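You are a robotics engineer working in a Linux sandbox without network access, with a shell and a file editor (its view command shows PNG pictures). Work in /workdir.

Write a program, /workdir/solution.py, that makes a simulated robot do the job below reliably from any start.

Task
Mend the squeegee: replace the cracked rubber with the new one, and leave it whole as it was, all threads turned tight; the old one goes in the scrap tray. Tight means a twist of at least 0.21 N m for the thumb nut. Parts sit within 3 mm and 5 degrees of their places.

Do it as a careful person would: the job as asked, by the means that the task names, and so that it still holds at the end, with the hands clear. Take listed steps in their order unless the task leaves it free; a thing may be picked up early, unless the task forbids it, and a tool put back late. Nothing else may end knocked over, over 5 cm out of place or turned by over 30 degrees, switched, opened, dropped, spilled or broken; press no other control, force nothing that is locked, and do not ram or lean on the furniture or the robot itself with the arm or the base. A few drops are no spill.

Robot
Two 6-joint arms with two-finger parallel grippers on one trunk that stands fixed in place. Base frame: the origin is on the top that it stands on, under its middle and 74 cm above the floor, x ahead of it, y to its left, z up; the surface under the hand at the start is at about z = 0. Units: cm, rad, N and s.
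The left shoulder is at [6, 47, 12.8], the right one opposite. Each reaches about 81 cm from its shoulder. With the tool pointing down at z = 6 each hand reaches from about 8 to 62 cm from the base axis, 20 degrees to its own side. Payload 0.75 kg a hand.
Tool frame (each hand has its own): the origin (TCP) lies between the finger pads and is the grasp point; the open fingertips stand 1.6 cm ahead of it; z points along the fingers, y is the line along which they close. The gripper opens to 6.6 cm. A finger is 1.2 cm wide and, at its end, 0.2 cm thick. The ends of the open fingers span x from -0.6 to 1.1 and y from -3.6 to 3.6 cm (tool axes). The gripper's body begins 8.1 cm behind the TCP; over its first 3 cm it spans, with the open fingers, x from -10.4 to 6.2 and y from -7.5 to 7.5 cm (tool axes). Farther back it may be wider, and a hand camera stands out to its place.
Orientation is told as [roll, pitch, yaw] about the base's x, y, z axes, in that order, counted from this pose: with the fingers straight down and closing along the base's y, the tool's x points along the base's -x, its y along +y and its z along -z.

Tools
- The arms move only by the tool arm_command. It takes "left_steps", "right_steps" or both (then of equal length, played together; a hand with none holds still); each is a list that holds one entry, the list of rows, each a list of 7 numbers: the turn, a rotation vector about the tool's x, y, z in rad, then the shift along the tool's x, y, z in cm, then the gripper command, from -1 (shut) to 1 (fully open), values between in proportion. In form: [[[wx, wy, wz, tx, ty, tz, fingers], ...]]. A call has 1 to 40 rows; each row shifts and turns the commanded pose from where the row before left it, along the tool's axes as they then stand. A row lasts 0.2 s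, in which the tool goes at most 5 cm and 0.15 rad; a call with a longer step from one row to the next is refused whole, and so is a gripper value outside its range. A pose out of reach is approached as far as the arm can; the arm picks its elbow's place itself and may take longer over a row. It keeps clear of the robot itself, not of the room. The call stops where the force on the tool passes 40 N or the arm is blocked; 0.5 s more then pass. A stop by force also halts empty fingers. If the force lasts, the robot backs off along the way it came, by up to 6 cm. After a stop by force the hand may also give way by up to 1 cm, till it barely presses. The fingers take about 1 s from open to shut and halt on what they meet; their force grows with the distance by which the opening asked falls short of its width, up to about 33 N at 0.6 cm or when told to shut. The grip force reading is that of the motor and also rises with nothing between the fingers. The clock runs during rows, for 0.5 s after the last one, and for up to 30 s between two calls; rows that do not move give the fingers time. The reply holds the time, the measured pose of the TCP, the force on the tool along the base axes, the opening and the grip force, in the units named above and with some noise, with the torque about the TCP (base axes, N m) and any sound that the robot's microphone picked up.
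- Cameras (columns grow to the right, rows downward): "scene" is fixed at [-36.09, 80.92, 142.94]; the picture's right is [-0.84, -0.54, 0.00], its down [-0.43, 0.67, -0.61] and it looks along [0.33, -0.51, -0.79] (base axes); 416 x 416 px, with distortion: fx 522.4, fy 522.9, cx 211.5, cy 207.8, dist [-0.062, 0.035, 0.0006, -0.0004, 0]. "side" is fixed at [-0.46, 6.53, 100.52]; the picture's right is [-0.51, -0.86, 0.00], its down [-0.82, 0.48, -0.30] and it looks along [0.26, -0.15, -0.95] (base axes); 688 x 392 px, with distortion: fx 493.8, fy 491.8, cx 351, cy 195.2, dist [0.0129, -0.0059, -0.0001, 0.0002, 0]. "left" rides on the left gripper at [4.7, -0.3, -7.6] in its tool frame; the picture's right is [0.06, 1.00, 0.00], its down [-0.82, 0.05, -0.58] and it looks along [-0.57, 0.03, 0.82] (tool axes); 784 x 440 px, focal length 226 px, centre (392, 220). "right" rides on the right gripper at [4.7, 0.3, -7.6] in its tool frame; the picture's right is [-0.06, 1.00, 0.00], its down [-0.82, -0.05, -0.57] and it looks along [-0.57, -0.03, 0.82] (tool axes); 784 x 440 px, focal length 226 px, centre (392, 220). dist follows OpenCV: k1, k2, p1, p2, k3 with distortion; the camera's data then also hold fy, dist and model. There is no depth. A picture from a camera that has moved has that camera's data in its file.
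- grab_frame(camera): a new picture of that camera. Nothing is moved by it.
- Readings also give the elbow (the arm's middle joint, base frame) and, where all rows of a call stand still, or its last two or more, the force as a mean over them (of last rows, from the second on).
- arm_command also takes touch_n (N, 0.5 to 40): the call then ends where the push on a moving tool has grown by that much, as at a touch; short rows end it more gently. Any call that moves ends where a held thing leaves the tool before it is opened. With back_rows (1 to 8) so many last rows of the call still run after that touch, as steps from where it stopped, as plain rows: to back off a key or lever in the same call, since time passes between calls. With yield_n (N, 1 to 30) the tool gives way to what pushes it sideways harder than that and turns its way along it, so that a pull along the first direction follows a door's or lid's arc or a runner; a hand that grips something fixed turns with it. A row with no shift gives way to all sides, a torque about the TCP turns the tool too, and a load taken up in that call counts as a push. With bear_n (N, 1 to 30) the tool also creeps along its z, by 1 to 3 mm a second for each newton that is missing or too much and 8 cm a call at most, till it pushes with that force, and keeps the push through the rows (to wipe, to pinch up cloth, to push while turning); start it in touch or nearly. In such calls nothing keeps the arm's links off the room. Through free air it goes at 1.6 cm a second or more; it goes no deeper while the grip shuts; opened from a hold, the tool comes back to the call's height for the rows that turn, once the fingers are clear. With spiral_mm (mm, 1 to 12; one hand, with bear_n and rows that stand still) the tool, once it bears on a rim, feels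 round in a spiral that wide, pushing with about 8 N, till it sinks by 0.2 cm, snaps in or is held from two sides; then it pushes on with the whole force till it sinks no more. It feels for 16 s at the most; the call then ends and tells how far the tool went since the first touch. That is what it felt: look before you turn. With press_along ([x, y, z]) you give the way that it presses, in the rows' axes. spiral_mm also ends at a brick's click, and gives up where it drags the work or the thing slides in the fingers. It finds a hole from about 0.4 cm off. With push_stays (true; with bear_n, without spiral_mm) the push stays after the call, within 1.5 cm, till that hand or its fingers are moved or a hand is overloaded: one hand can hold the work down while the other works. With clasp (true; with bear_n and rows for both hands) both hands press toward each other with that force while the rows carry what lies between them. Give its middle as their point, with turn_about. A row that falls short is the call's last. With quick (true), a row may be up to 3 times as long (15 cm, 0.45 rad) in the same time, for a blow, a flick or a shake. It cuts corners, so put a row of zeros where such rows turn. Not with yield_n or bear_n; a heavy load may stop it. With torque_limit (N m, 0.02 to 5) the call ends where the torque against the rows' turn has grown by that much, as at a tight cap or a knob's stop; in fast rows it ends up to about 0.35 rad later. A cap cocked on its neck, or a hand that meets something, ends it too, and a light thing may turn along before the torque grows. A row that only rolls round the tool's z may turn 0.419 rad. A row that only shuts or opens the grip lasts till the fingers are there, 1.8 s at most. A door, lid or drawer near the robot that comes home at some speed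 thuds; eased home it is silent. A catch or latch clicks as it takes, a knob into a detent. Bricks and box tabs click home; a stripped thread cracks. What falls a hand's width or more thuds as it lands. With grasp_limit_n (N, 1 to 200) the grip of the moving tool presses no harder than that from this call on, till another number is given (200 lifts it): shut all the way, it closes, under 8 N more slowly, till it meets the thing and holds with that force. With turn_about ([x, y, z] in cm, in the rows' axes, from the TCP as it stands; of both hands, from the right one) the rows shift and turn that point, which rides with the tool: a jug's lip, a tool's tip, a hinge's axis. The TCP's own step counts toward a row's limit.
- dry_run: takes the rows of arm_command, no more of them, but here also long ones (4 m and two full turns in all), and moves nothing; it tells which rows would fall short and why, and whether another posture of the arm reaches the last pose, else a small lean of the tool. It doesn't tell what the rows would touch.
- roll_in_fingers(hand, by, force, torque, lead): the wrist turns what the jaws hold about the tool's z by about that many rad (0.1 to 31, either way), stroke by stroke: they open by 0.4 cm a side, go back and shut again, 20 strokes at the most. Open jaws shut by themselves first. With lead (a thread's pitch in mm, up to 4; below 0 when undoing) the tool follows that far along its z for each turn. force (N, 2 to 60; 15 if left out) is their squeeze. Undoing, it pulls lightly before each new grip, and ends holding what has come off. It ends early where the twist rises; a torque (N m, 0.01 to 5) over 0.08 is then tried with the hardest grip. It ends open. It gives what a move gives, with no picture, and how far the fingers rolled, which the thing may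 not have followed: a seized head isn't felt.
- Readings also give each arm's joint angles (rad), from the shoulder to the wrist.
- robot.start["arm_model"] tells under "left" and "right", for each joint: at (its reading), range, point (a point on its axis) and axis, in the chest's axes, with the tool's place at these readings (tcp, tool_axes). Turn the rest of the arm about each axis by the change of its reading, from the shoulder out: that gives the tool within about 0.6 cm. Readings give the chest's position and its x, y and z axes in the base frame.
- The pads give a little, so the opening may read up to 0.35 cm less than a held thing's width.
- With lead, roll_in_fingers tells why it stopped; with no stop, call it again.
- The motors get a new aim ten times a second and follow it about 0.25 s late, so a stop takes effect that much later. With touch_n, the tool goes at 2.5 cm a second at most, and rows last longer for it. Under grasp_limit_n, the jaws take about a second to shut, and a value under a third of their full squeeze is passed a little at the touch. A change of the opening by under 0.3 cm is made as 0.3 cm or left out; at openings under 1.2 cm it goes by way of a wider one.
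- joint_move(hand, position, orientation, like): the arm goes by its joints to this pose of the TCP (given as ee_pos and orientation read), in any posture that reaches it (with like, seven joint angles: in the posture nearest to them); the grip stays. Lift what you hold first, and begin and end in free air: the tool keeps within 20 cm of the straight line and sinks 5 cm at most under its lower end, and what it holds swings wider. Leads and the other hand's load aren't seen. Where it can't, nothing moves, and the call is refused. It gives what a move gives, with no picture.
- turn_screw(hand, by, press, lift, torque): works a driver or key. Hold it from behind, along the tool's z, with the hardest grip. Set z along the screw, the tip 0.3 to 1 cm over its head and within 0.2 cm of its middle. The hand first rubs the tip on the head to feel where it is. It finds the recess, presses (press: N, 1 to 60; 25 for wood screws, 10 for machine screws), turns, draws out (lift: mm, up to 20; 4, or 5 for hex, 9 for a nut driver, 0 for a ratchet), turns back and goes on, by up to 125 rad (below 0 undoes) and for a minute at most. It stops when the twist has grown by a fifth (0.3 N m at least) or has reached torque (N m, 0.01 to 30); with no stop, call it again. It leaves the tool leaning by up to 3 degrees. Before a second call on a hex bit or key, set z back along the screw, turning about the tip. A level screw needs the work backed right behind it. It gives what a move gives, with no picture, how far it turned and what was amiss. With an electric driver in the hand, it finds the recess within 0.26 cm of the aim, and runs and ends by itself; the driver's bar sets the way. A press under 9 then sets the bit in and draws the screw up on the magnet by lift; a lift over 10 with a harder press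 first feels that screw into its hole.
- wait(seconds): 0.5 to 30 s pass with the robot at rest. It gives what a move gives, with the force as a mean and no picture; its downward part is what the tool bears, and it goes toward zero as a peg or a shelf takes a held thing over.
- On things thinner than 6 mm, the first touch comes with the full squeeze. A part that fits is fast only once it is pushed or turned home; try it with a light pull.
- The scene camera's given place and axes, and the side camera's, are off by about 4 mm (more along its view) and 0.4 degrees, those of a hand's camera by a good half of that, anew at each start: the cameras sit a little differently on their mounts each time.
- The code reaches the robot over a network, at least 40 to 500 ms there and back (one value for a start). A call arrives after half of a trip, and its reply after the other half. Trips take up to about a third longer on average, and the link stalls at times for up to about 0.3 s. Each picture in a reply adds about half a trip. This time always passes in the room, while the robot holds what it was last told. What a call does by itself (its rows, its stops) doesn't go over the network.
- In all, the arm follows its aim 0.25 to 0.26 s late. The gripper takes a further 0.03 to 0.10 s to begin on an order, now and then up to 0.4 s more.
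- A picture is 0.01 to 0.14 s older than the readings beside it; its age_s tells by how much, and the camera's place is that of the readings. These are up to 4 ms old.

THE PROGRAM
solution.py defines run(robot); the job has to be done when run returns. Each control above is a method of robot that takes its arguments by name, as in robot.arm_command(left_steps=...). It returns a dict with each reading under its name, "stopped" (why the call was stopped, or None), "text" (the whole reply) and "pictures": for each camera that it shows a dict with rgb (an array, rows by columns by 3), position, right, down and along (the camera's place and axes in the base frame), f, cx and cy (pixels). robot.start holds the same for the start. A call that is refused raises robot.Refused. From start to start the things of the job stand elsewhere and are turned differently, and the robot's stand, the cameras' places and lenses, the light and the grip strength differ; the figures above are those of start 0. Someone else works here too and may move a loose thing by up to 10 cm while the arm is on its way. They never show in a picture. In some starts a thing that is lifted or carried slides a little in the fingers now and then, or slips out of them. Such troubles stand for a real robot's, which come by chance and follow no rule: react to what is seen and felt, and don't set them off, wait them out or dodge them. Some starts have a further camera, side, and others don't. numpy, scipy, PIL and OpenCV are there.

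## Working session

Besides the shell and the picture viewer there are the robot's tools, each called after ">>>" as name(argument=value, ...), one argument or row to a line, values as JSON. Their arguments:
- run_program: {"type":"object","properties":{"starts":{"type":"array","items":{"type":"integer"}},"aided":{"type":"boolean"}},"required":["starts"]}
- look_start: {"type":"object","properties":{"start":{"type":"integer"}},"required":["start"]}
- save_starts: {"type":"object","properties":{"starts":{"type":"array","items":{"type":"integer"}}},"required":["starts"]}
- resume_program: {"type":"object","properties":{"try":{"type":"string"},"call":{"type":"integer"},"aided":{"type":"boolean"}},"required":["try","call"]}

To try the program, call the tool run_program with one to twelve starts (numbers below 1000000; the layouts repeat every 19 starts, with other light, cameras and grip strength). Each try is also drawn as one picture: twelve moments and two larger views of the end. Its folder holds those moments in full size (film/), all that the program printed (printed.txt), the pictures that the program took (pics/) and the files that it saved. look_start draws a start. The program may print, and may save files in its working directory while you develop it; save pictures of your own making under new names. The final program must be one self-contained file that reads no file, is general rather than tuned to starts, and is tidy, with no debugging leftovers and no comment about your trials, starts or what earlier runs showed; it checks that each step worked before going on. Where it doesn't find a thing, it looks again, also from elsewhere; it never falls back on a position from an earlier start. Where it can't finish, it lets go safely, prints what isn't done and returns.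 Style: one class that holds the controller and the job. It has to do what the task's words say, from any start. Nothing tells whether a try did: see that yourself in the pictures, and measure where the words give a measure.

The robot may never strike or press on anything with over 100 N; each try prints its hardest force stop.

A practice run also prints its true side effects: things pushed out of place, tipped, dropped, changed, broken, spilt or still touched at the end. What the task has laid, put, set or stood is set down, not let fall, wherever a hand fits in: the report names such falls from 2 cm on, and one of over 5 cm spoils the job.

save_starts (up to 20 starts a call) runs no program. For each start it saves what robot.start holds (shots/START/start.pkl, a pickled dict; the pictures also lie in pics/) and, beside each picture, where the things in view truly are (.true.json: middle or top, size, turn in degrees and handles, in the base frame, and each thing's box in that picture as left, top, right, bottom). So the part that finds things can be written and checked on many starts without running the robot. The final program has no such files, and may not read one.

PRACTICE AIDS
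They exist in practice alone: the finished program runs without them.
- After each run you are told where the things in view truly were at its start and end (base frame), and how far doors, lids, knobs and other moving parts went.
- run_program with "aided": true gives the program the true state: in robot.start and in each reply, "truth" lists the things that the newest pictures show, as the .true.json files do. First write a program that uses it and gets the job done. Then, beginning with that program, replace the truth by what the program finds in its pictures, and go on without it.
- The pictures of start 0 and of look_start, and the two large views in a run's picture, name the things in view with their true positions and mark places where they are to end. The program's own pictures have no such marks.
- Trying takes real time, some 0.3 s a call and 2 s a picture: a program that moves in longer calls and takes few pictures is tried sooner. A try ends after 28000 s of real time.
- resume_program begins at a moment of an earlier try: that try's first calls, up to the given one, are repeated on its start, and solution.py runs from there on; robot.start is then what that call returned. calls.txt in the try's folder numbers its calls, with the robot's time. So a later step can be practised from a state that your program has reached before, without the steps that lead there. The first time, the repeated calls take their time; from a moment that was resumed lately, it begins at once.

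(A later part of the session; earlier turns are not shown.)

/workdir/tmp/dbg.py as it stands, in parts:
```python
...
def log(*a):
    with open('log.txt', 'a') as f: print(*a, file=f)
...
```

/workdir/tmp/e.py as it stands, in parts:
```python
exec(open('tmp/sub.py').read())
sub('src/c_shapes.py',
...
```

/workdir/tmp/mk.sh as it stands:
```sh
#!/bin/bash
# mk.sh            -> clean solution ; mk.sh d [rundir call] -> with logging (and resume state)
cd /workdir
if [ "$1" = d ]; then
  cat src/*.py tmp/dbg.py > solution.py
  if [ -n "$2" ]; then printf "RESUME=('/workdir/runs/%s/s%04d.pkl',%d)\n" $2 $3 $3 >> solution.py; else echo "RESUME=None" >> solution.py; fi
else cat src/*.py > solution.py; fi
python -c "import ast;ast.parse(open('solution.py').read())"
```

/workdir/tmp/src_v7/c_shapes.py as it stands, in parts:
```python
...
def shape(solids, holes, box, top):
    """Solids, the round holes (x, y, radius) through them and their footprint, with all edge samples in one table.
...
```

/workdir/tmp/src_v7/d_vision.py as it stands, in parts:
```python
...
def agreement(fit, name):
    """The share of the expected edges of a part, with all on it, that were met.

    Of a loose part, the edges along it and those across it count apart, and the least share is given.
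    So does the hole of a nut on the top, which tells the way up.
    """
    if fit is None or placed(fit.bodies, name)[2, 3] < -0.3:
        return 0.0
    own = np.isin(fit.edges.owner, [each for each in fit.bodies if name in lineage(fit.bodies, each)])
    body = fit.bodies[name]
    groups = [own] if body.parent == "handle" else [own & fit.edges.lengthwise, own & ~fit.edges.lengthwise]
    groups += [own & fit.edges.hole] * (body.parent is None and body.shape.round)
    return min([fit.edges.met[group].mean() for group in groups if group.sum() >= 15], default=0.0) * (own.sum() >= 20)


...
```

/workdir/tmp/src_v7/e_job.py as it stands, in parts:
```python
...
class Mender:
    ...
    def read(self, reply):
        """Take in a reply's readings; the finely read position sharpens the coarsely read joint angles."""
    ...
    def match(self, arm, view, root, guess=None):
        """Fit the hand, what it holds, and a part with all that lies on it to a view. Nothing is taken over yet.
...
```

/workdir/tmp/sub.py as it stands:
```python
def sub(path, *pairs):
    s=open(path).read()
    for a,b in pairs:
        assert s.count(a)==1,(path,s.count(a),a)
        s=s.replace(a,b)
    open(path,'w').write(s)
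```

```bash
cd /workdir && sed -n 250,470p src/f_job.py; cat tmp/dbg.py; cat tmp/drop2.py
```

```text
        self.set_aside(way.arm, name)
        return way.arm

    def deliver(self, name):
        """Take a part to where it belongs, or half way if no arm reaches both places."""
        place = "tray" if name == "old" else "handle"
        way, direct = self.plan(name, self.goals(name))
        while direct and place not in way.arm.knows:
            self.overlook(way.arm, place, self.bearing(way.arm, *self.where(place)[:2, 3]))
            way, direct = self.plan(name, self.goals(name))
        self.take(way.arm, name, way.tool)
        if not direct:
            self.set_aside(way.arm, name, self.goals(name))
        elif name == "old":
            self.lay_in_tray(way.arm, name)
        else:
            self.slip_on(way.arm, name)

    # ------------------------------------------------------------ the thumb nuts

    def turn_over(self, nut):
        """Take a toppled nut to where there is room, and tip it back onto its collar by quarter turns."""
        arm = self.take_off(nut)
        while self.tipped(nut) in (90, 180):
            spot = self.where(nut)
            self.take(arm, nut, self.grip_pose(nut, yaw_of(spot)) @ LEANING)
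            held, next_form = self.bodies[nut], toppled(SHAPES[nut], self.tipped(nut) - 90)
            held.pose = held.rest = held.pose @ held.shape.lie @ inverse(next_form.lie)
            held.shape = next_form
            self.set_down(arm, nut, spot)
        self.overlook(arm, nut, heading(self.where(arm.name)))

    def stroke_range(self, nut):
        """The arm that turns a nut best, and the wrist angles between which its hand is clear of the posts."""
        (x, y, z), ways = self.where(nut)[:3, 3], []
        rolls = np.linspace(-ROLL_RANGE, ROLL_RANGE, 58)
        for arm in self.arms.values():
            bearing = self.bearing(arm, x, y)
            gaps = self.clearance(arm, x, y, z + TIP, bearing - rolls)
            clear = gaps >= min(0.0, np.median(gaps))
            runs = np.split(np.arange(len(rolls)), np.flatnonzero(np.diff(clear)) + 1)
            run = max(runs, key=lambda run: clear[run].sum())
            stretch = np.linalg.norm(np.array([x, y, z + TIP + WRIST]) - arm.shoulder)
            score = min(ARM_SPAN - stretch, EASY) * 2 + np.ptp(rolls[run]) - self.effort(arm, downward((x, y, z), bearing))
            ways.append((score, arm, rolls[run[0]], rolls[run[-1]]))
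        return max(ways, key=lambda way: way[0])[1:]

    def heading_for(self, arm, nut, roll):
        return self.bearing(arm, *self.where(nut)[:2, 3]) - roll - arm.side * arm.error[5]

    def regrip(self, arm, nut, roll):
        """Let the nut go, roll the wrist back to this angle, and centre the fingers on the nut again."""
        self.let_go(arm, nut)
        self.roll_to(arm, roll)
        self.loosen("handle", 0.3)
        self.track(arm, nut, "handle")
        self.reach(arm, self.grip_pose(nut, heading(self.where(arm.name))), 0.13)

    def height_of(self, nut):
        return self.bodies[nut].pose[2, 3]

    def unscrew(self, nut):
        """Turn a nut off its stud and set it aside. Bearing down keeps the handle from turning with it."""
        arm, low, high = self.stroke_range(nut)
        self.approach(arm, nut, self.heading_for(arm, nut, high))
        self.tightenings[nut] = 0
        expected, loose = 0.0, self.height_of(nut) > CLAMP_TOP + 0.1
        for strokes in range(15 + int(60 / (high - low))):
            expected, yaw = max(expected, self.height_of(nut)), yaw_of(self.where("handle"))
            self.shut_on(arm, nut)
            if strokes == 0 and expected > THREAD_TOP - 0.1 and self.comes_off(arm, nut):
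                return self.set_aside(arm, nut)
            self.press(arm, 0.35 if loose else 0.9)
            stuck = self.roll_to(arm, low, torque_limit=0.2) if loose else self.roll_to(arm, high - 0.7, 0.1)
            expected += (high - arm.side * arm.angles[5]) * PITCH / (2 * np.pi)
            if expected > THREAD_TOP + 0.07 and self.comes_off(arm, nut):
                return self.set_aside(arm, nut)
            self.regrip(arm, nut, high)
            loose = not stuck and abs(wrap(yaw_of(self.where("handle")) - yaw)) < 0.2
        raise Trouble(f"the {LABELS[nut]} doesn't come off")

    def comes_off(self, arm, nut):
        """Lift the gripped nut a little; if the handle comes along, go back down."""
        tool, on_stud = self.where(arm.name), self.bodies[nut].pose
        self.hold(arm, nut)
        self.move(arm, raised(tool, 0.8), 0.4, touching=True)
        self.loosen("handle", 0.3)
        fit = self.match(arm, self.view_from(arm), "handle")
        if min(agreement(fit, nut), agreement(fit, "handle")) > AGREED:
            if (inverse(placed(fit.bodies, "handle")) @ placed(fit.bodies, nut))[2, 3] > on_stud[2, 3] + 0.35:
                self.accept(arm, fit)
                self.move(arm, raised(self.where(arm.name), 1.2), 0.5)
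                return True
        self.move(arm, tool, 0.4, touching=True)
        self.assume(nut, "handle", on_stud)
        return False

    def screw_down(self, nut):
        """Run a nut down its stud and turn it tight."""
        arm, low, high = self.stroke_range(nut)
        self.approach(arm, nut, self.heading_for(arm, nut, low))
        seated, first = self.tightenings[nut] > 0, self.height_of(nut) - CLAMP_TOP
        for strokes in range(15 + int(60 / (high - low))):
            left = self.height_of(nut) - CLAMP_TOP
            if left < -0.3:
                self.lose(nut)
                raise Trouble(f"the {LABELS[nut]} is upside down")
            if left > max(0.25, first + 0.3 - strokes * (high - low) * PITCH / (2 * np.pi)):
                self.unscrew(nut)
                raise Trouble(f"the {LABELS[nut]} didn't run down its stud")
            self.shut_on(arm, nut)
            if seated:
                if self.nip_up(arm, high):
                    self.tightenings[nut] += 1
                    self.let_go(arm, nut)
                    self.loosen("handle", 0.5)
                    return self.rise(arm)
                seated = False
            else:
                self.press(arm, 0.25)
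                stopped = self.roll_to(arm, high, 0.41 if left > 0.2 else 0.15, torque_limit=0.15)
                seated = stopped is not None and left < 0.25
                if not stopped and left > 0.2:
                    arm.drags.append(arm.twist)
            self.regrip(arm, nut, low)
        raise Trouble(f"the {LABELS[nut]} doesn't get tight")

    def nip_up(self, arm, high):
        """Turn on in small steps till the twist, beyond the wrist's own drag, has three times been over the mark."""
        drag, over = np.mean(arm.drags) if arm.drags else 0.15, 0
        self.press(arm, 0.5)
        for _ in range(16):
            if arm.side * arm.aim[5] > high:
                break
            self.send(arm, [arm.aim + np.r_[np.zeros(5), arm.side * 0.05]] * 2)
            over = over + 1 if arm.twist - drag > TIGHT else 0
            if over == 3:
                return True
        return False

    # ------------------------------------------------------------ the whole job

    def inspect(self, root):
        """Have a last look at the squeegee or the tray, and at each part that belongs there."""
        arm, yaw = self.vantage(root)
        self.set_gap(arm, FULL_GAP)
        self.overlook(arm, root, yaw)
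        for name in SHAPES:
            if self.on(name) == root:
                self.track(arm, name)
                if name in NUTS and self.height_of(name) > CLAMP_TOP + 0.15:
                    self.tightenings[name] = 1
                    raise Trouble(f"the {LABELS[name]} stands too high")
        self.unchecked.remove(root)

    def steps_left(self):
        """What remains to be done, in order, as (words, step, part)."""
        steps = []
        if self.on("new") != "handle":
            steps += [("unscrew", self.unscrew, nut) for nut in NUTS if self.on(nut) == "handle"]
            steps += [("take off", self.take_off, "strip")] * (self.on("strip") == "handle")
        steps += [("scrap", self.deliver, "old")] * (self.on("old") != "tray")
        for name in ("new", "strip", *NUTS):
            if self.on(name) != "handle" or self.on("new") != "handle":
                steps.append(("fit", self.deliver, name))
            if name in NUTS and self.tightenings[name] == 0:
                steps.append(("screw down", self.screw_down, name))
        steps += [("tighten again", self.screw_down, nut) for nut in NUTS if self.tightenings[nut] < 2]
        steps += [("check", self.inspect, root) for root in self.unchecked]
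        in_the_way = [name for name in sorted(self.fallen) if self.tipped(name) or steps[0][1:] != (self.deliver, name)]
        return ([("find", self.find, name) for name in self.missing]
                + [("turn over", self.turn_over, nut) for nut in NUTS if self.tipped(nut)]
                + [("pick up", self.take_off, name) for name in in_the_way] + steps)

    def recover(self):
        """After trouble: free the hands, and note what they have dropped."""
        for arm in self.arms.values():
            name = self.held_by(arm)
            if name and self.grips(arm, name):
                self.rise(arm)
                self.set_aside(arm, name)
                continue
            if name:
                self.lose(name)
            if arm.grip == -1:
                self.set_gap(arm, arm.gap + 1.1)
            self.rise(arm)

    def attempt(self, step, *arguments):
        try:
            step(*arguments)
        except (Trouble, self.robot.Refused) as trouble:
            print(f"Trouble: {trouble}.")
            return False
        return True

    def run(self):
        tried = []
        self.attempt(self.survey)
        while self.steps_left() and tried.count(self.steps_left()[0]) < 10:
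            tried.append(self.steps_left()[0])
            if not self.attempt(*tried[-1][1:]) and not any(self.attempt(self.recover) for _ in range(3)):
                break
        for arm in self.arms.values():
            if self.held_by(arm):
                self.attempt(self.let_down, arm)
            self.attempt(self.park, arm)
        left = [f"{words} the {LABELS[name]}" for words, _, name in self.steps_left()]
        print("Not done: " + "; ".join(left) + "." if left else "The squeegee is mended.")

    def let_down(self, arm):
        """Lower what a hand still holds till it rests on whatever is under it, and let it go."""
        name = self.held_by(arm)
        goal = self.angles_for(arm, raised(self.where(arm.name), -self.where(name)[2, 3]), arm.angles)
        self.send(arm, [arm.angles if goal is None else goal], touch_n=8)
        self.let_go(arm, name)
        self.lose(name)


def run(robot):
    Mender(robot).run()

import pickle, time, traceback
np.set_printoptions(precision=3, suppress=True, linewidth=200)
def log(*a):
    with open('log.txt', 'a') as f: print(*a, file=f)
def draw(view,fit,S=2):
    im=cv2.resize(np.clip(view.rgb,0,255).astype(np.uint8)[...,::-1],None,fx=S,fy=S,interpolation=cv2.INTER_CUBIC)
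    m=cv2.resize(view.clear,None,fx=S,fy=S)<.5
    im[m]=im[m]*np.array([1,.7,.7])
    e=getattr(fit,'edges',None)
    if e is not None:
        for i,p in enumerate(e.pixel):
            cv2.circle(im,(int((p[0]+.5)*S*16-8),int((p[1]+.5)*S*16-8)),20,(255,255,0) if e.met[i] else (255,0,255),-1,cv2.LINE_AA,4)
    return im
class Spy:
    def __init__(s, robot, n=0):
        s.robot=robot; s.start=robot.start; s.Refused=robot.Refused; s.n=n; s.last=robot.start; s.pic=None; s.truth=None
    def __getattr__(s, name):
        f=getattr(s.robot,name)
        def call(**k):
            s.n+=1
            r=f(**k)
            if name=='grab_frame':
                s.pic=r['pictures'][k['camera']]; s.truth=r.get('truth'); log(f'#{s.n} grab',k['camera']); return r
            if name=='dry_run': return r
            s.last=r
            h='left' if ('left_steps' in k or k.get('hand')=='left') else 'right'
            o={a:b for a,b in k.items() if not a.endswith('_steps')}
            extra=[l for l in r['text'].split('\n') if not l.startswith(('time','left','right','chest'))]
            log(f'#{s.n} t={r["time"]} {h[0]}',len(k[h+'_steps'][0]) if h+'_steps' in k else name,o or '','pos',r[h+'_ee_pos'],'q6',r[h+'_joint angles'][6],'F',r[h+'_contact_force'],'Tz',r[h+'_ft_torque'][2],'gap',r[h+'_finger_gap'],r[h+'_gripper_force'],'STOP' if r['stopped'] else '',r['stopped'] or '',extra or '')
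            return r
        return call
def short(P):
    return np.r_[P[:3,3],np.degrees(Rotation.from_matrix(P[:3,:3]).as_euler('xyz'))].round(2).tolist()
def tally(fit,n):
    e=fit.edges; own=e.owner==n
    return '+'.join(f'{e.met[own&(e.lengthwise==w)].sum()}/{(own&(e.lengthwise==w)).sum()}' for w in (True,False))
def state_of(s):
    d={k:v for k,v in vars(s).items() if k!='robot'}
    d['bodies']={n:Record(**{**vars(b),'shape':b.shape and ('form',b.shape.tipped)}) for n,b in s.bodies.items()}
    return pickle.dumps(d)
def restore_state(cls,data,robot=None):
    s=cls.__new__(cls); vars(s).update(pickle.loads(data)); s.robot=robot
    vars(s).setdefault('fallen',set()); vars(s).setdefault('board',None); vars(s).setdefault('failed_grips',[]); vars(s).setdefault('unchecked',['handle','tray'])
    for a in s.arms.values(): vars(a).setdefault('knows',set(SHAPES))
    for n,b in s.bodies.items():
        vars(b).setdefault('rest',b.pose)
        if b.shape: tip=b.shape[1] if isinstance(b.shape,tuple) else 90*(int(b.shape)-1)
        if b.shape and tip: b.shape=toppled(SHAPES[n],tip)
        elif b.shape: b.shape=rubber(SHAPES[n].paint,min(s.arms[b.parent].gap+.05,5.5)) if n in ('old','new') and b.parent in HANDS else SHAPES[n]
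    return s
class Debug(Mender):
    def view_from(s,arm):
        v=super().view_from(arm)
        pic=dict(s.robot.pic); pic['rgb']=cv2.imencode('.png',pic['rgb'],[cv2.IMWRITE_PNG_COMPRESSION,1])[1]
        pickle.dump((arm.name,pic,state_of(s)),open(f'v{s.robot.n:04d}.pkl','wb'))
        for t in s.robot.truth or []:
            if 'leaflet' not in t['name'] and 'centre' in t: log('      TRUE',t['name'],t.get('centre'),t.get('yaw'),t.get('tilt'),t.get('foot_top_z'))
        return v
    def match(s,arm,view,root,guess=None):
        fit=super().match(arm,view,root,guess)
        if fit is None: log('   fit',root,'NONE'); return fit
        if guess is not None and guess[0].tipped and agreement(fit,root)<.7: return fit
        log('   fit',root,f'guess{guess[0].tipped:.0f}' if guess is not None else '',{n:tally(fit,n) for n in fit.parts},'tool',fit.steps[:6].round(2))
        return fit
    def accept(s,arm,fit):
        super().accept(arm,fit)
        for n in fit.parts:
            if (fit.edges.owner==n).any():
                b=s.bodies[n]
                log('      ',n+(f'~{b.shape.tipped:.0f}' if b.shape.tipped else ''),b.parent,short(b.pose),*(['on handle',short(inverse(s.where('handle'))@s.where(n))] if b.parent==arm.name and 'handle' in fit.parts else []))
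    def move(s,arm,pose,*a,**k):
        super().move(arm,pose,*a,**k)
        m=untwist(inverse(pose)@s.where(arm.name))
        log('     to',pose[:3,3].round(2),'miss',(m[:3]*10).round(1),'mm',(m[3:]*1e3).round(0))
def _traced(name):
    f=getattr(Mender,name)
    def g(s,*a,**k):
        words=[getattr(x,'name',x) if not isinstance(x,(np.ndarray,list)) and not callable(x) else '..' for x in a]
        log(f'== {name}',*words,f'@{s.robot.n}')
        if name in ('find','turn_over','unscrew','take_off','deliver','screw_down','recover','inspect'): open(f's{s.robot.n:04d}.pkl','wb').write(state_of(s))
        try: r=f(s,*a,**k)
        except Trouble as e:
            if not getattr(e,'told',0): log('!! TROUBLE in',name,e); e.told=1
            raise
        if name in ('free_spot','tipping_spot'): log('   ->',short(r))
        if name=='plan': log('   ->',r[0].arm.name,round(heading(r[0].tool),2),'cost',round(r[0].start,1),round(r[0].end,1),r[1])
        if name in ('sinks','stroke_range','sight','comes_off','nip_up'): log('   ->',[getattr(x,'name',x) for x in r] if isinstance(r,tuple) else r)
        return r
    setattr(Debug,name,g)
for _n in ('inspect','turn_over','tipping_spot','lose','find','unscrew','take_off','deliver','screw_down','recover','plan','free_spot','approach','set_down','peek','slip_on','stroke_range','sight','comes_off','nip_up','sinks'): _traced(_n)
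def run(robot):
    if RESUME: restore_state(Debug,open(RESUME[0],'rb').read(),Spy(robot,RESUME[1])).run()
    else: Debug(Spy(robot)).run()

class Dropper(Debug):
    def drop(s,arm,name):
        s.left=getattr(s,'left',None) or dict(DROPS)
        if not hasattr(s,'rng'): s.rng=np.random.default_rng(int(abs(s.robot.start['left_ee_pos'][0]*1000+s.robot.start['right_ee_pos'][1]*77))+SEED)
        if s.left.get(name,0)<=0: return
        s.left[name]-=1; r=s.rng
        goal=s.goals(name)[s.easiest_goal(arm,name)]
        spread=(3,3.5) if name in NUTS else (6,5.5)
        at=raised(goal,r.uniform(5.3,7.3)-goal[2,3])@flat(r.uniform(-1,1)*spread[0],r.uniform(-1,1)*spread[1],0,r.normal()*.2)
        end=s.near(arm,s.tool_for(name,at)); a=r.uniform(0,6.28)
        start=s.near(arm,frame((3*np.cos(a),3*np.sin(a),0))@end)
        s.travel(arm,start); s.reach(arm,start,.5)
        log('=== DROP',name,s.robot.n,short(inverse(goal)@at))
        arm.grip=float(np.clip(2*(arm.gap+1.5)/FULL_GAP-1,-1,1))
        s.move(arm,end,1.5,touching=True)
        s.set_gap(arm,1.1); s.lose(name)
        raise Trouble('harness drop')
    def slip_on(s,arm,name): s.drop(arm,name); super().slip_on(arm,name)
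    def lay_in_tray(s,arm,name): s.drop(arm,name); super().lay_in_tray(arm,name)
def run(robot):
    if RESUME: restore_state(Dropper,open(RESUME[0],'rb').read(),Spy(robot,RESUME[1])).run()
    else: Dropper(Spy(robot)).run()
```

```bash
cd /workdir && python - <<'E'
exec(open('tmp/sub.py').read())
sub('src/d_vision.py',("""    groups += [own & fit.edges.hole] * (body.parent is None and body.shape.round)
""","""    if body.parent is None and body.shape.round:
        groups.append(own & fit.edges.hole)
"""))
E
tmp/mk.sh d; grep -nE "^== find|^=== DROP" runs/035_start134/log.txt | tail -4; grep -nE "^== find|^=== DROP" runs/035_start137/log.txt | tail -3;  grep -nE "^== find|^=== DROP" runs/035_start138/log.txt | tail -3;  grep -nE "^== find|^=== DROP" runs/035_start139/log.txt | tail -3; cat tmp/until.sh; ls runs | tail -12
```

```text
2447:=== DROP nut0 536 [0.44, -1.43, 3.52, 0.0, 0.0, -8.54]
2454:== find nut0 @538
2825:=== DROP nut0 621 [-0.24, -1.59, 3.69, 0.0, 0.0, 10.75]
2834:== find nut0 @624
2045:== find nut0 @483
2396:=== DROP nut0 547 [1.6, -1.26, 4.69, 0.0, 0.0, 0.39]
2403:== find nut0 @549
2695:== find nut0 @593
2774:=== DROP nut0 608 [-1.11, 2.61, 4.47, 0.0, 0.0, -5.81]
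2781:== find nut0 @610
3076:== find nut0 @676
3159:=== DROP nut0 693 [-2.29, -0.39, 4.64, 0.0, 0.0, 11.53]
3166:== find nut0 @695
#!/bin/bash
# until.sh run call words part
cd /workdir; tmp/mk.sh d $1 $2; cat tmp/stop.py >> solution.py; echo "UNTIL=('$3','$4')" >> solution.py
031_start131
032_start120
033_start120
034_start120
035_start132
035_start133
035_start134
035_start135
035_start136
035_start137
035_start138
035_start139
```

```bash
cd /workdir && cat tmp/stop.py; tmp/until.sh 035_start137 549 "screw down" nut0; tail -3 solution.py
```

```text
def _stop(s,*a): raise SystemExit
class Short(Debug):
    def steps_left(s):
        steps=super().steps_left()
        return [] if steps and (steps[0][0],steps[0][2])==UNTIL else steps
def run(robot):
    restore_state(Short,open(RESUME[0],'rb').read(),Spy(robot,RESUME[1])).run()
def run(robot):
    restore_state(Short,open(RESUME[0],'rb').read(),Spy(robot,RESUME[1])).run()
UNTIL=('screw down','nut0')
```

>>> resume_program(
  try="035_start137",
  call=549,
  aided=true,
)

```text
start 137: the program ran to its end; ended at 1160 s after 101 calls; force stops 0; side effects: none; picture: runs/036_start137/film.png
truly, at the start (base frame, cm): squeegee handle middle [35.1, 3.7, 2.2], turned -55.0 degrees; new rubber middle [26.5, -24.7, 0.5], turned 129.0 degrees; clamp strip middle [32.5, 1.9, 2.2], turned -55.0 degrees; thumb nut middle [29.6, 5.9, 3.3], turned -55.0 degrees; thumb nut middle [35.4, -2.2, 3.3], turned -55.0 degrees; cracked rubber middle [31.3, 1.0, 1.4], turned -55.0 degrees; scrap top [32.0, 29.3, 0.4], turned -110.0 degrees; scrap tray middle [32.0, 29.3, 1.3], turned -110.0 degrees; squeegee leaflet middle [56.8, 8.8, 13.3], turned -89.0 degrees
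truly, at the end (base frame, cm): squeegee handle middle [36.4, 4.8, 2.2], turned -56.0 degrees; new rubber middle [32.6, 2.3, 1.4], turned -56.0 degrees; clamp strip middle [33.6, 3.0, 2.2], turned -56.0 degrees; thumb nut middle [30.9, 7.1, 4.1], turned 11.0 degrees; thumb nut middle [30.4, -10.0, 0.8], turned 67.0 degrees; cracked rubber middle [35.2, 29.4, 0.9], turned -110.0 degrees; scrap top [32.0, 29.3, 0.4], turned -110.0 degrees; scrap tray middle [32.0, 29.3, 1.3], turned -110.0 degrees
The squeegee is mended.
```

```bash
cd /workdir && cat tmp/lg.sh; grep -E "^!!|^==|TRUE thumb|nut0~" runs/036_start137/log.txt | cut -c1-150 | head -70
```

```text
#!/bin/bash
# lg.sh run from to [pattern to drop]
awk -v a=$2 -v b=$3 '/^#[0-9]+ /{n=substr($1,2)+0} n>=a && n<=b' /workdir/runs/$1/log.txt | grep -vE "${4:-TRUE}" | cut -c1-210
== find nut0 @552
== sight left nut0 @553
      TRUE thumb nut [34.9, 5.2, 2.2] -56.0 90 [0.4, 4.0]
      TRUE thumb nut [30.4, -10.0, 0.8] 67.0 0 [0.0, 1.5]
       nut0~90 None [35.24, 4.75, 0.0, -0.0, -0.0, 32.99]
== turn_over nut0 @554
== take_off nut0 @554
== plan nut0 .. @554
== approach left nut0 0.5757564716204375 .. @554
== sight left nut0 @556
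      TRUE thumb nut [34.9, 5.2, 2.2] -56.0 90 [0.4, 4.0]
      TRUE thumb nut [30.4, -10.0, 0.8] 67.0 0 [0.0, 1.5]
       nut0~90 None [35.29, 5.67, 0.0, 0.0, -0.0, 34.7]
      TRUE thumb nut [34.9, 5.2, 2.2] -56.0 90 [0.4, 4.0]
      TRUE thumb nut [30.4, -10.0, 0.8] 67.0 0 [0.0, 1.5]
       nut0~90 None [35.11, 5.56, 0.0, 0.0, 0.0, 34.06]
      TRUE thumb nut [34.9, 5.2, 2.2] -56.0 90 [0.4, 4.0]
      TRUE thumb nut [30.4, -10.0, 0.8] 67.0 0 [0.0, 1.5]
       nut0~90 None [35.09, 5.59, 0.0, 0.0, 0.0, 33.87]
      TRUE thumb nut [34.8, 5.4, 7.4] -56.0 90 [5.5, 9.2]
      TRUE thumb nut [30.4, -10.0, 0.8] 67.0 0 [0.0, 1.5]
       nut0~90 left [0.18, -0.01, 2.17, 179.91, -0.24, -179.95]
== tipping_spot left @569
== set_down left nut0 .. @571
      TRUE thumb nut [43.1, 56.5, 7.2] 12.0 91 [5.4, 9.0]
      TRUE thumb nut [30.4, -10.0, 0.8] 67.0 0 [0.0, 1.5]
       nut0~90 left [0.15, -0.0, 2.2, 179.91, 0.08, 179.89]
      TRUE thumb nut [43.6, 56.2, 1.3] 15.0 90 [-0.5, 3.1]
      TRUE thumb nut [30.4, -10.0, 0.8] 67.0 0 [0.0, 1.5]
       nut0~90 None [43.32, 56.45, -0.0, -0.0, -0.0, 105.47]
== approach left nut0 1.8407443849480183 .. @583
== sight left nut0 @585
      TRUE thumb nut [43.6, 56.2, 1.3] 15.0 90 [-0.5, 3.1]
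      TRUE thumb nut [30.4, -10.0, 0.8] 67.0 0 [0.0, 1.5]
       nut0~90 None [43.39, 56.51, -0.0, 0.0, -0.01, 105.51]
      TRUE thumb nut [43.6, 56.2, 1.3] 15.0 90 [-0.5, 3.1]
      TRUE thumb nut [30.4, -10.0, 0.8] 67.0 0 [0.0, 1.5]
       nut0~90 None [43.42, 56.53, -0.0, 0.0, -0.01, 105.47]
      TRUE thumb nut [43.6, 56.2, 1.3] 15.0 90 [-0.5, 3.1]
      TRUE thumb nut [30.4, -10.0, 0.8] 67.0 0 [0.0, 1.5]
       nut0~90 None [43.43, 56.52, -0.0, 0.0, -0.0, 105.4]
      TRUE thumb nut [43.5, 56.2, 6.4] 15.0 90 [4.6, 8.2]
      TRUE thumb nut [30.4, -10.0, 0.8] 67.0 0 [0.0, 1.5]
       nut0~90 left [-0.92, -0.01, 2.14, 179.86, 40.17, -179.64]
== set_down left nut0 .. @595
      TRUE thumb nut [43.4, 56.4, 7.6] 83.0 1 [6.8, 8.4]
      TRUE thumb nut [30.4, -10.0, 0.8] 67.0 0 [0.0, 1.5]
      TRUE thumb nut [43.6, 56.5, 0.8] 83.0 0 [0.0, 1.5]
      TRUE thumb nut [30.4, -10.0, 0.8] 67.0 0 [0.0, 1.5]
== sight left nut0 @605
      TRUE thumb nut [43.6, 56.5, 0.8] 83.0 0 [0.0, 1.5]
      TRUE thumb nut [30.4, -10.0, 0.8] 67.0 0 [0.0, 1.5]
== deliver nut0 @606
== plan nut0 .. @606
== approach left nut0 1.8611769032535903 .. @606
== sight left nut0 @608
      TRUE thumb nut [43.6, 56.5, 0.8] 83.0 0 [0.0, 1.5]
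      TRUE thumb nut [30.4, -10.0, 0.8] 67.0 0 [0.0, 1.5]
      TRUE thumb nut [43.6, 56.5, 0.8] 83.0 0 [0.0, 1.5]
      TRUE thumb nut [30.4, -10.0, 0.8] 67.0 0 [0.0, 1.5]
      TRUE thumb nut [43.6, 56.5, 0.8] 83.0 0 [0.0, 1.5]
      TRUE thumb nut [30.4, -10.0, 0.8] 67.0 0 [0.0, 1.5]
      TRUE thumb nut [43.5, 56.6, 6.1] 84.0 0 [5.3, 6.9]
      TRUE thumb nut [30.4, -10.0, 0.8] 67.0 0 [0.0, 1.5]
== slip_on left nut0 @618
== peek left nut0 handle .. @618
      TRUE thumb nut [43.5, 56.6, 6.1] 84.0 0 [5.3, 6.9]
      TRUE thumb nut [30.4, -10.0, 0.8] 67.0 0 [0.0, 1.5]
      TRUE thumb nut [29.0, 6.4, 6.8] 11.0 3 [5.9, 7.6]
      TRUE thumb nut [30.4, -10.0, 0.8] 67.0 0 [0.0, 1.5]
```

```bash
cd /workdir && tmp/mk.sh d
```

```text
(no output)
```

>>> run_program(
  starts=[140,141,142,143,144,145,146,147,148,149,150,151],
  aided=false,
)

```text
start 140: the program ran to its end; ended at 1130 s after 709 calls; force stops 0; side effects: none; picture: runs/037_start140/film.png
truly, at the start (base frame, cm): squeegee handle middle [14.8, -4.0, 2.2], turned -101.0 degrees; new rubber middle [16.3, -24.1, 0.5], turned -29.0 degrees; clamp strip middle [11.7, -3.4, 2.2], turned -101.0 degrees; thumb nut middle [12.6, 1.5, 3.3], turned -101.0 degrees; thumb nut middle [10.7, -8.3, 3.3], turned -101.0 degrees; cracked rubber middle [10.3, -3.1, 1.4], turned -101.0 degrees; scrap top [22.1, 22.0, 0.4], turned -76.0 degrees; squeegee leaflet middle [49.3, -7.2, 13.3], turned -89.0 degrees; scrap tray middle [22.1, 22.0, 1.3], turned -76.0 degrees
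truly, at the end (base frame, cm): squeegee handle middle [16.0, -4.3, 2.2], turned -101.0 degrees; new rubber middle [11.5, -3.3, 1.3], turned -101.0 degrees; clamp strip middle [12.8, -3.7, 2.2], turned -101.0 degrees; thumb nut middle [13.7, 1.2, 3.3], turned 119.0 degrees; thumb nut middle [11.8, -8.6, 3.3], turned -61.0 degrees; cracked rubber middle [22.1, 21.8, 0.9], turned -76.0 degrees; scrap top [22.1, 22.0, 0.4], turned -76.0 degrees; scrap tray middle [22.1, 22.0, 1.3], turned -76.0 degrees
Trouble: the left arm was stopped (stopped in row 6 (left hand): the held thing left the tool; the commanded pose is now the measured one).
The squeegee is mended.

start 141: the program ran to its end; ended at 1044 s after 599 calls; force stops 0; side effects: none; picture: runs/037_start141/film.png
truly, at the start (base frame, cm): squeegee handle middle [24.5, -2.5, 2.2], turned -101.0 degrees; new rubber middle [42.0, 4.4, 0.5], turned -56.0 degrees; clamp strip middle [21.3, -1.9, 2.2], turned -101.0 degrees; thumb nut middle [22.2, 3.1, 3.3], turned -101.0 degrees; thumb nut middle [20.4, -6.8, 3.3], turned -101.0 degrees; cracked rubber middle [20.0, -1.6, 1.4], turned -101.0 degrees; scrap top [26.1, 27.3, 0.4], turned -92.0 degrees; scrap tray middle [26.1, 27.3, 1.3], turned -92.0 degrees; squeegee leaflet middle [61.9, -4.1, 13.3], turned -90.0 degrees
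truly, at the end (base frame, cm): squeegee handle middle [25.3, -4.4, 2.2], turned -106.0 degrees; new rubber middle [20.8, -3.2, 1.3], turned -106.0 degrees; clamp strip middle [22.1, -3.5, 2.2], turned -106.0 degrees; thumb nut middle [23.6, 1.3, 3.3], turned -18.0 degrees; thumb nut middle [20.8, -8.3, 3.3], turned -126.0 degrees; cracked rubber middle [26.1, 27.3, 0.9], turned -91.0 degrees; scrap top [26.1, 27.3, 0.4], turned -92.0 degrees; scrap tray middle [26.1, 27.3, 1.3], turned -92.0 degrees
The squeegee is mended.

start 142: the program ran to its end; ended at 1066 s after 636 calls; force stops 0; side effects: none; picture: runs/037_start142/film.png
truly, at the start (base frame, cm): squeegee handle middle [22.7, -9.4, 2.2], turned -86.0 degrees; new rubber middle [39.5, -5.2, 0.5], turned 129.0 degrees; clamp strip middle [19.5, -9.6, 2.2], turned -86.0 degrees; thumb nut middle [19.2, -4.6, 3.3], turned -86.0 degrees; thumb nut middle [19.8, -14.6, 3.3], turned -86.0 degrees; cracked rubber middle [18.1, -9.7, 1.4], turned -86.0 degrees; scrap top [29.7, 16.9, 0.4], turned 153.0 degrees; scrap tray middle [29.7, 16.9, 1.3], turned 153.0 degrees; squeegee leaflet middle [63.2, 18.4, 13.3], turned -94.0 degrees
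truly, at the end (base frame, cm): squeegee handle middle [25.4, -9.4, 2.2], turned -93.0 degrees; new rubber middle [20.8, -9.2, 1.3], turned -93.0 degrees; clamp strip middle [22.2, -9.3, 2.2], turned -93.0 degrees; thumb nut middle [22.4, -4.2, 3.3], turned -19.0 degrees; thumb nut middle [21.9, -14.2, 3.3], turned -80.0 degrees; cracked rubber middle [29.6, 16.8, 0.9], turned -27.0 degrees; scrap top [29.8, 16.9, 0.4], turned 153.0 degrees; scrap tray middle [29.8, 16.9, 1.3], turned 153.0 degrees
Trouble: the left arm was stopped (stopped in row 8 (left hand): the held thing left the tool; the commanded pose is now the measured one).
Trouble: the cracked rubber isn't where it was.
Trouble: the cracked rubber doesn't lie where it was put.
Trouble: the cracked rubber doesn't show where it should be.
Trouble: the cracked rubber has been moved.
The squeegee is mended.

start 143: the program ran to its end; ended at 1261 s after 722 calls; force stops 0; side effects: none; picture: runs/037_start143/film.png
truly, at the start (base frame, cm): squeegee handle middle [19.6, -28.0, 2.2], turned -94.0 degrees; new rubber middle [54.4, -36.1, 0.5], turned -172.0 degrees; clamp strip middle [16.4, -27.8, 2.2], turned -94.0 degrees; thumb nut middle [16.7, -22.8, 3.3], turned -94.0 degrees; thumb nut middle [16.0, -32.8, 3.3], turned -94.0 degrees; cracked rubber middle [15.0, -27.7, 1.4], turned -94.0 degrees; scrap top [31.4, 17.5, 0.4], turned -100.0 degrees; scrap tray middle [31.4, 17.5, 1.3], turned -100.0 degrees
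truly, at the end (base frame, cm): squeegee handle middle [19.8, -27.4, 2.2], turned -102.0 degrees; new rubber middle [15.4, -26.3, 1.3], turned -102.0 degrees; clamp strip middle [16.7, -26.6, 2.2], turned -102.0 degrees; thumb nut middle [17.7, -21.8, 3.3], turned -122.0 degrees; thumb nut middle [15.6, -31.5, 3.3], turned 124.0 degrees; cracked rubber middle [31.5, 17.7, 0.9], turned -100.0 degrees; scrap top [31.4, 17.5, 0.4], turned -100.0 degrees; scrap tray middle [31.4, 17.5, 1.3], turned -100.0 degrees
Trouble: the right arm was stopped (stopped in row 8 (right hand): the held thing left the tool; the commanded pose is now the measured one).
Trouble: the right arm was stopped (stopped in row 7 (right hand): the held thing left the tool; the commanded pose is now the measured one).
Trouble: the left arm was stopped (stopped in row 14 (left hand): the held thing left the tool; the commanded pose is now the measured one).
Trouble: the second thumb nut doesn't show where it should be.
Trouble: the second thumb nut has been moved.
Trouble: the right arm was stopped (stopped in row 7 (right hand): the held thing left the tool; the commanded pose is now the measured one).
The squeegee is mended.

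start 144: the program ran to its end; ended at 1319 s after 712 calls; force stops 0; side effects: none; picture: runs/037_start144/film.png
truly, at the start (base frame, cm): squeegee handle middle [21.8, 1.4, 2.2], turned -109.0 degrees; new rubber middle [22.0, -23.3, 0.5], turned 175.0 degrees; clamp strip middle [18.7, 2.4, 2.2], turned -109.0 degrees; thumb nut middle [20.3, 7.1, 3.3], turned -109.0 degrees; thumb nut middle [17.1, -2.3, 3.3], turned -109.0 degrees; cracked rubber middle [17.4, 2.9, 1.4], turned -109.0 degrees; scrap top [26.7, 30.2, 0.4], turned -76.0 degrees; squeegee leaflet middle [49.7, -3.9, 13.3], turned -81.0 degrees; scrap tray middle [26.7, 30.2, 1.3], turned -76.0 degrees
truly, at the end (base frame, cm): squeegee handle middle [19.6, 2.4, 2.2], turned -118.0 degrees; new rubber middle [15.5, 4.6, 1.3], turned -117.0 degrees; clamp strip middle [16.7, 3.9, 2.2], turned -118.0 degrees; thumb nut middle [19.0, 8.3, 3.3], turned -116.0 degrees; thumb nut middle [14.4, -0.5, 3.3], turned 80.0 degrees; cracked rubber middle [26.7, 29.8, 0.9], turned -76.0 degrees; scrap top [26.9, 30.0, 0.4], turned -76.0 degrees; scrap tray middle [26.9, 30.0, 1.3], turned -76.0 degrees
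Trouble: the left arm was stopped (stopped in row 11 (left hand): the held thing left the tool; the commanded pose is now the measured one).
Trouble: the left arm was stopped (stopped in row 7 (left hand): the held thing left the tool; the commanded pose is now the measured one).
Trouble: the first thumb nut isn't where it was.
The squeegee is mended.

start 145: the program ran to its end; ended at 975 s after 617 calls; force stops 0; side effects: none; picture: runs/037_start145/film.png
truly, at the start (base frame, cm): squeegee handle middle [35.6, -19.6, 2.2], turned -125.0 degrees; new rubber middle [22.5, -41.4, 0.5], turned -58.0 degrees; clamp strip middle [32.9, -17.8, 2.2], turned -125.0 degrees; thumb nut middle [35.8, -13.7, 3.3], turned -125.0 degrees; thumb nut middle [30.1, -21.9, 3.3], turned -125.0 degrees; cracked rubber middle [31.8, -17.0, 1.4], turned -125.0 degrees; scrap top [29.3, 21.7, 0.4], turned -102.0 degrees; squeegee leaflet middle [61.6, -18.9, 13.3], turned -82.0 degrees; scrap tray middle [29.3, 21.7, 1.3], turned -102.0 degrees
truly, at the end (base frame, cm): squeegee handle middle [35.8, -21.1, 2.2], turned -132.0 degrees; new rubber middle [32.4, -18.1, 1.3], turned -132.0 degrees; clamp strip middle [33.4, -18.8, 2.2], turned -132.0 degrees; thumb nut middle [36.8, -15.2, 3.3], turned 155.0 degrees; thumb nut middle [30.1, -22.6, 3.3], turned -128.0 degrees; cracked rubber middle [29.0, 21.5, 0.9], turned -102.0 degrees; scrap top [29.3, 21.6, 0.4], turned -102.0 degrees; scrap tray middle [29.3, 21.6, 1.3], turned -102.0 degrees; squeegee leaflet middle [61.6, -18.9, 13.3], turned -82.0 degrees
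The squeegee is mended.

start 146: the program ran to its end; ended at 1020 s after 629 calls; force stops 0; side effects: none; picture: runs/037_start146/film.png
truly, at the start (base frame, cm): squeegee handle middle [21.4, -16.3, 2.2], turned -99.0 degrees; new rubber middle [26.6, -36.1, 0.5], turned -142.0 degrees; clamp strip middle [18.1, -15.8, 2.2], turned -99.0 degrees; thumb nut middle [18.9, -10.9, 3.3], turned -99.0 degrees; thumb nut middle [17.4, -20.8, 3.3], turned -99.0 degrees; cracked rubber middle [16.8, -15.6, 1.4], turned -99.0 degrees; scrap top [22.6, 8.9, 0.4], turned -106.0 degrees; squeegee leaflet middle [54.7, -23.7, 13.3], turned -101.0 degrees; lid middle [62.0, 74.0, 8.1], turned -80.0 degrees; empty brown ink tub middle [62.0, 74.0, 4.1], turned -80.0 degrees
truly, at the end (base frame, cm): squeegee handle middle [19.9, -16.7, 2.2], turned -122.0 degrees; new rubber middle [16.0, -14.2, 1.3], turned -122.0 degrees; clamp strip middle [17.2, -14.9, 2.2], turned -122.0 degrees; thumb nut middle [19.8, -10.7, 3.3], turned -119.0 degrees; thumb nut middle [14.5, -19.2, 3.3], turned -118.0 degrees; cracked rubber middle [22.8, 8.9, 0.9], turned -106.0 degrees; scrap top [22.6, 8.9, 0.4], turned -106.0 degrees; squeegee leaflet middle [54.7, -23.7, 13.3], turned -101.0 degrees; lid middle [62.0, 74.0, 8.1], turned -80.0 degrees; scrap tray middle [22.6, 8.9, 1.3], turned -106.0 degrees
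Trouble: the right arm was stopped (stopped in row 10 (right hand): the held thing left the tool; the commanded pose is now the measured one).
Trouble: the first thumb nut doesn't show where it should be.
The squeegee is mended.

start 147: the program ran to its end; ended at 1026 s after 587 calls; force stops 0; side effects: none; picture: runs/037_start147/film.png
truly, at the start (base frame, cm): squeegee handle middle [16.1, 5.0, 2.2], turned -68.0 degrees; new rubber middle [29.3, -34.0, 0.5], turned 52.0 degrees; clamp strip middle [13.1, 3.8, 2.2], turned -68.0 degrees; thumb nut middle [11.2, 8.5, 3.3], turned -68.0 degrees; thumb nut middle [15.0, -0.8, 3.3], turned -68.0 degrees; cracked rubber middle [11.8, 3.3, 1.4], turned -68.0 degrees; scrap top [32.6, 30.3, 0.4], turned -101.0 degrees; squeegee leaflet middle [52.9, -7.1, 13.3], turned -80.0 degrees; scrap tray middle [32.6, 30.3, 1.3], turned -101.0 degrees
truly, at the end (base frame, cm): squeegee handle middle [16.9, 4.6, 2.2], turned -73.0 degrees; new rubber middle [12.5, 3.3, 1.3], turned -73.0 degrees; clamp strip middle [13.8, 3.7, 2.2], turned -73.0 degrees; thumb nut middle [12.3, 8.4, 3.3], turned -99.0 degrees; thumb nut middle [15.2, -1.1, 3.3], turned -90.0 degrees; cracked rubber middle [32.5, 30.1, 0.9], turned -101.0 degrees; scrap top [32.6, 30.2, 0.4], turned -101.0 degrees; scrap tray middle [32.6, 30.2, 1.3], turned -101.0 degrees
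The squeegee is mended.

start 148: the program ran to its end; ended at 975 s after 611 calls; force stops 0; side effects: none; picture: runs/037_start148/film.png
truly, at the start (base frame, cm): squeegee handle middle [26.4, 7.5, 2.2], turned -144.0 degrees; new rubber middle [26.3, -18.3, 0.5], turned 127.0 degrees; clamp strip middle [24.6, 10.1, 2.2], turned -144.0 degrees; thumb nut middle [28.6, 13.0, 3.3], turned -144.0 degrees; thumb nut middle [20.5, 7.2, 3.3], turned -144.0 degrees; cracked rubber middle [23.7, 11.2, 1.4], turned -144.0 degrees; scrap top [24.1, 34.2, 0.4], turned -106.0 degrees; squeegee leaflet middle [52.9, -5.9, 13.3], turned -92.0 degrees; scrap tray middle [24.1, 34.2, 1.3], turned -106.0 degrees
truly, at the end (base frame, cm): squeegee handle middle [26.5, 6.9, 2.2], turned -154.0 degrees; new rubber middle [24.4, 11.0, 1.3], turned -154.0 degrees; clamp strip middle [25.2, 9.8, 2.2], turned -154.0 degrees; thumb nut middle [29.5, 12.0, 3.3], turned -131.0 degrees; thumb nut middle [20.6, 7.6, 3.3], turned -128.0 degrees; cracked rubber middle [24.1, 34.2, 0.9], turned -106.0 degrees; scrap top [24.1, 34.2, 0.4], turned -106.0 degrees; scrap tray middle [24.1, 34.2, 1.3], turned -106.0 degrees
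Trouble: the new rubber doesn't show where it should be.
Trouble: the new rubber has been moved.
The squeegee is mended.

start 149: the program ran to its end; ended at 1153 s after 623 calls; force stops 0; side effects: none; picture: runs/037_start149/film.png
truly, at the start (base frame, cm): squeegee handle middle [33.8, 2.5, 2.2], turned -78.0 degrees; new rubber middle [54.6, -17.1, 0.5], turned -123.0 degrees; clamp strip middle [30.6, 1.9, 2.2], turned -78.0 degrees; thumb nut middle [29.6, 6.8, 3.3], turned -78.0 degrees; thumb nut middle [31.6, -3.0, 3.3], turned -78.0 degrees; cracked rubber middle [29.2, 1.6, 1.4], turned -78.0 degrees; scrap top [28.5, 26.5, 0.4], turned -87.0 degrees; scrap tray middle [28.5, 26.5, 1.3], turned -87.0 degrees; squeegee leaflet middle [57.5, 16.2, 13.3], turned -86.0 degrees
truly, at the end (base frame, cm): squeegee handle middle [33.8, 1.9, 2.2], turned -85.0 degrees; new rubber middle [29.3, 1.4, 1.3], turned -85.0 degrees; clamp strip middle [30.6, 1.7, 2.2], turned -85.0 degrees; thumb nut middle [30.1, 6.6, 3.3], turned -78.0 degrees; thumb nut middle [31.0, -3.4, 3.3], turned -45.0 degrees; cracked rubber middle [28.3, 26.3, 0.9], turned -87.0 degrees; scrap top [28.5, 26.4, 0.4], turned -87.0 degrees; scrap tray middle [28.5, 26.4, 1.3], turned -87.0 degrees; squeegee leaflet middle [57.5, 16.2, 13.3], turned -86.0 degrees
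Trouble: the new rubber doesn't show where it should be.
Trouble: the new rubber has been moved.
Trouble: the right arm was stopped (stopped in row 15 (right hand): the held thing left the tool; the commanded pose is now the measured one).
The squeegee is mended.

start 150: the program ran to its end; ended at 1100 s after 687 calls; force stops 0; side effects: none; picture: runs/037_start150/film.png
truly, at the start (base frame, cm): squeegee handle middle [21.3, -9.9, 2.2], turned -134.0 degrees; new rubber middle [23.6, -33.5, 0.5], turned -102.0 degrees; clamp strip middle [19.0, -7.6, 2.2], turned -134.0 degrees; thumb nut middle [22.4, -4.1, 3.3], turned -134.0 degrees; thumb nut middle [15.5, -11.2, 3.3], turned -134.0 degrees; cracked rubber middle [18.0, -6.7, 1.4], turned -134.0 degrees; scrap top [23.1, 16.0, 0.4], turned -106.0 degrees; squeegee leaflet middle [45.5, -4.8, 13.3], turned -89.0 degrees; scrap tray middle [23.1, 16.0, 1.3], turned -106.0 degrees
truly, at the end (base frame, cm): squeegee handle middle [21.7, -9.0, 2.2], turned -138.0 degrees; new rubber middle [18.6, -5.5, 1.3], turned -138.0 degrees; clamp strip middle [19.6, -6.5, 2.2], turned -138.0 degrees; thumb nut middle [23.2, -3.2, 3.3], turned -143.0 degrees; thumb nut middle [15.8, -9.9, 3.3], turned -126.0 degrees; cracked rubber middle [23.1, 16.1, 0.9], turned -107.0 degrees; scrap top [23.1, 16.0, 0.4], turned -106.0 degrees; scrap tray middle [23.1, 16.0, 1.3], turned -106.0 degrees
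Trouble: the right arm was stopped (stopped in row 10 (right hand): the held thing left the tool; the commanded pose is now the measured one).
The squeegee is mended.

start 151: the program ran to its end; ended at 996 s after 642 calls; force stops 0; side effects: none; picture: runs/037_start151/film.png
truly, at the start (base frame, cm): squeegee handle middle [18.6, -12.0, 2.2], turned -26.0 degrees; new rubber middle [37.5, -37.1, 0.5], turned -75.0 degrees; clamp strip middle [17.2, -14.9, 2.2], turned -26.0 degrees; thumb nut middle [12.7, -12.7, 3.3], turned -26.0 degrees; thumb nut middle [21.7, -17.1, 3.3], turned -26.0 degrees; cracked rubber middle [16.6, -16.2, 1.4], turned -26.0 degrees; scrap top [8.2, 21.3, 0.4], turned -79.0 degrees; lid middle [52.0, 79.0, 8.1], turned -80.0 degrees; empty brown ink tub middle [52.0, 79.0, 4.1], turned -80.0 degrees; squeegee leaflet middle [44.2, -3.1, 13.3], turned -98.0 degrees
truly, at the end (base frame, cm): squeegee handle middle [19.7, -12.3, 2.2], turned -34.0 degrees; new rubber middle [17.2, -16.1, 1.3], turned -34.0 degrees; clamp strip middle [17.9, -15.0, 2.2], turned -34.0 degrees; thumb nut middle [13.7, -12.2, 3.3], turned -23.0 degrees; thumb nut middle [22.0, -17.8, 3.3], turned -35.0 degrees; cracked rubber middle [8.3, 21.2, 0.9], turned -80.0 degrees; scrap top [8.2, 21.3, 0.4], turned -80.0 degrees; scrap tray middle [8.2, 21.3, 1.3], turned -80.0 degrees; lid middle [52.0, 79.0, 8.1], turned -80.0 degrees
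The squeegee is mended.
```

```bash
cd /workdir && cat > tmp/tq.py <<'E'
import re,sys,glob
for d in sorted(glob.glob(f'runs/{sys.argv[1]}_start*')):
    L=open(d+'/log.txt').read().split('\n'); out=[]; drags={'l':[],'r':[]}; cur=None
    for l in L:
        m=re.match(r'#\d+ t=\S+ (\w) (\d+) (.*)pos.*q6 (\S+) F (\[.*?\]) Tz (\S+)',l)
        if l.startswith('== nip_up'): cur=[]
        elif m:
            if cur is not None: cur.append((float(m[6]),m[1]))
            elif "'torque_limit': 0.15" in m[3] and 'STOP' not in l: drags[m[1]].append(float(m[6]))
        elif l.startswith('   ->') and cur is not None:
            h=cur[-1][1]; dr=sum(drags[h])/max(len(drags[h]),1)
            out.append(f"{h}{len(cur)-1}:{max(c[0] for c in cur):.2f}-{dr:.2f}{'' if 'True' in l else 'X'}"); cur=None
    print(d[-3:],*out)
E
python tmp/tq.py 037
```

```text
140 r16:0.16-0.04X r4:0.52-0.04 r16:0.39-0.04X r6:0.56-0.04 r5:0.49-0.04 r6:0.53-0.04
141 r7:0.36-0.03 r7:0.45-0.03 r3:0.49-0.03 r10:0.45-0.03
142 r15:0.47-0.03 r16:0.41-0.02 r3:0.48-0.02 r8:0.51-0.02
143 r16:0.14-0.01X r6:0.47-0.01 r7:0.49-0.01 r8:0.53-0.01 r6:0.58-0.01
144 l16:0.24-0.05X l6:0.42-0.05 l12:0.37-0.03 l5:0.37-0.03 l3:0.40-0.03
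145 r13:0.40-0.05 r13:0.45-0.06 r3:0.32-0.06 r5:0.35-0.06
146 r6:0.53-0.04 r16:0.43-0.04 r7:0.49-0.04 r8:0.47-0.04
147 l9:0.56-0.07 l5:0.42-0.06 l9:0.49-0.06 l7:0.43-0.06
148 l7:0.38-0.07 l5:0.40-0.06 l13:0.44-0.06 l7:0.55-0.06
149 l8:0.36-0.05 r5:0.43-0.03 l9:0.45-0.05 r7:0.32-0.03
150 r12:0.31-0.03 r9:0.44-0.04 r4:0.43-0.04 r11:0.42-0.04
151 r16:0.33-0.02X r8:0.52-0.02 r16:0.36-0.02X r7:0.55-0.02 r8:0.43-0.02 r7:0.50-0.02
```

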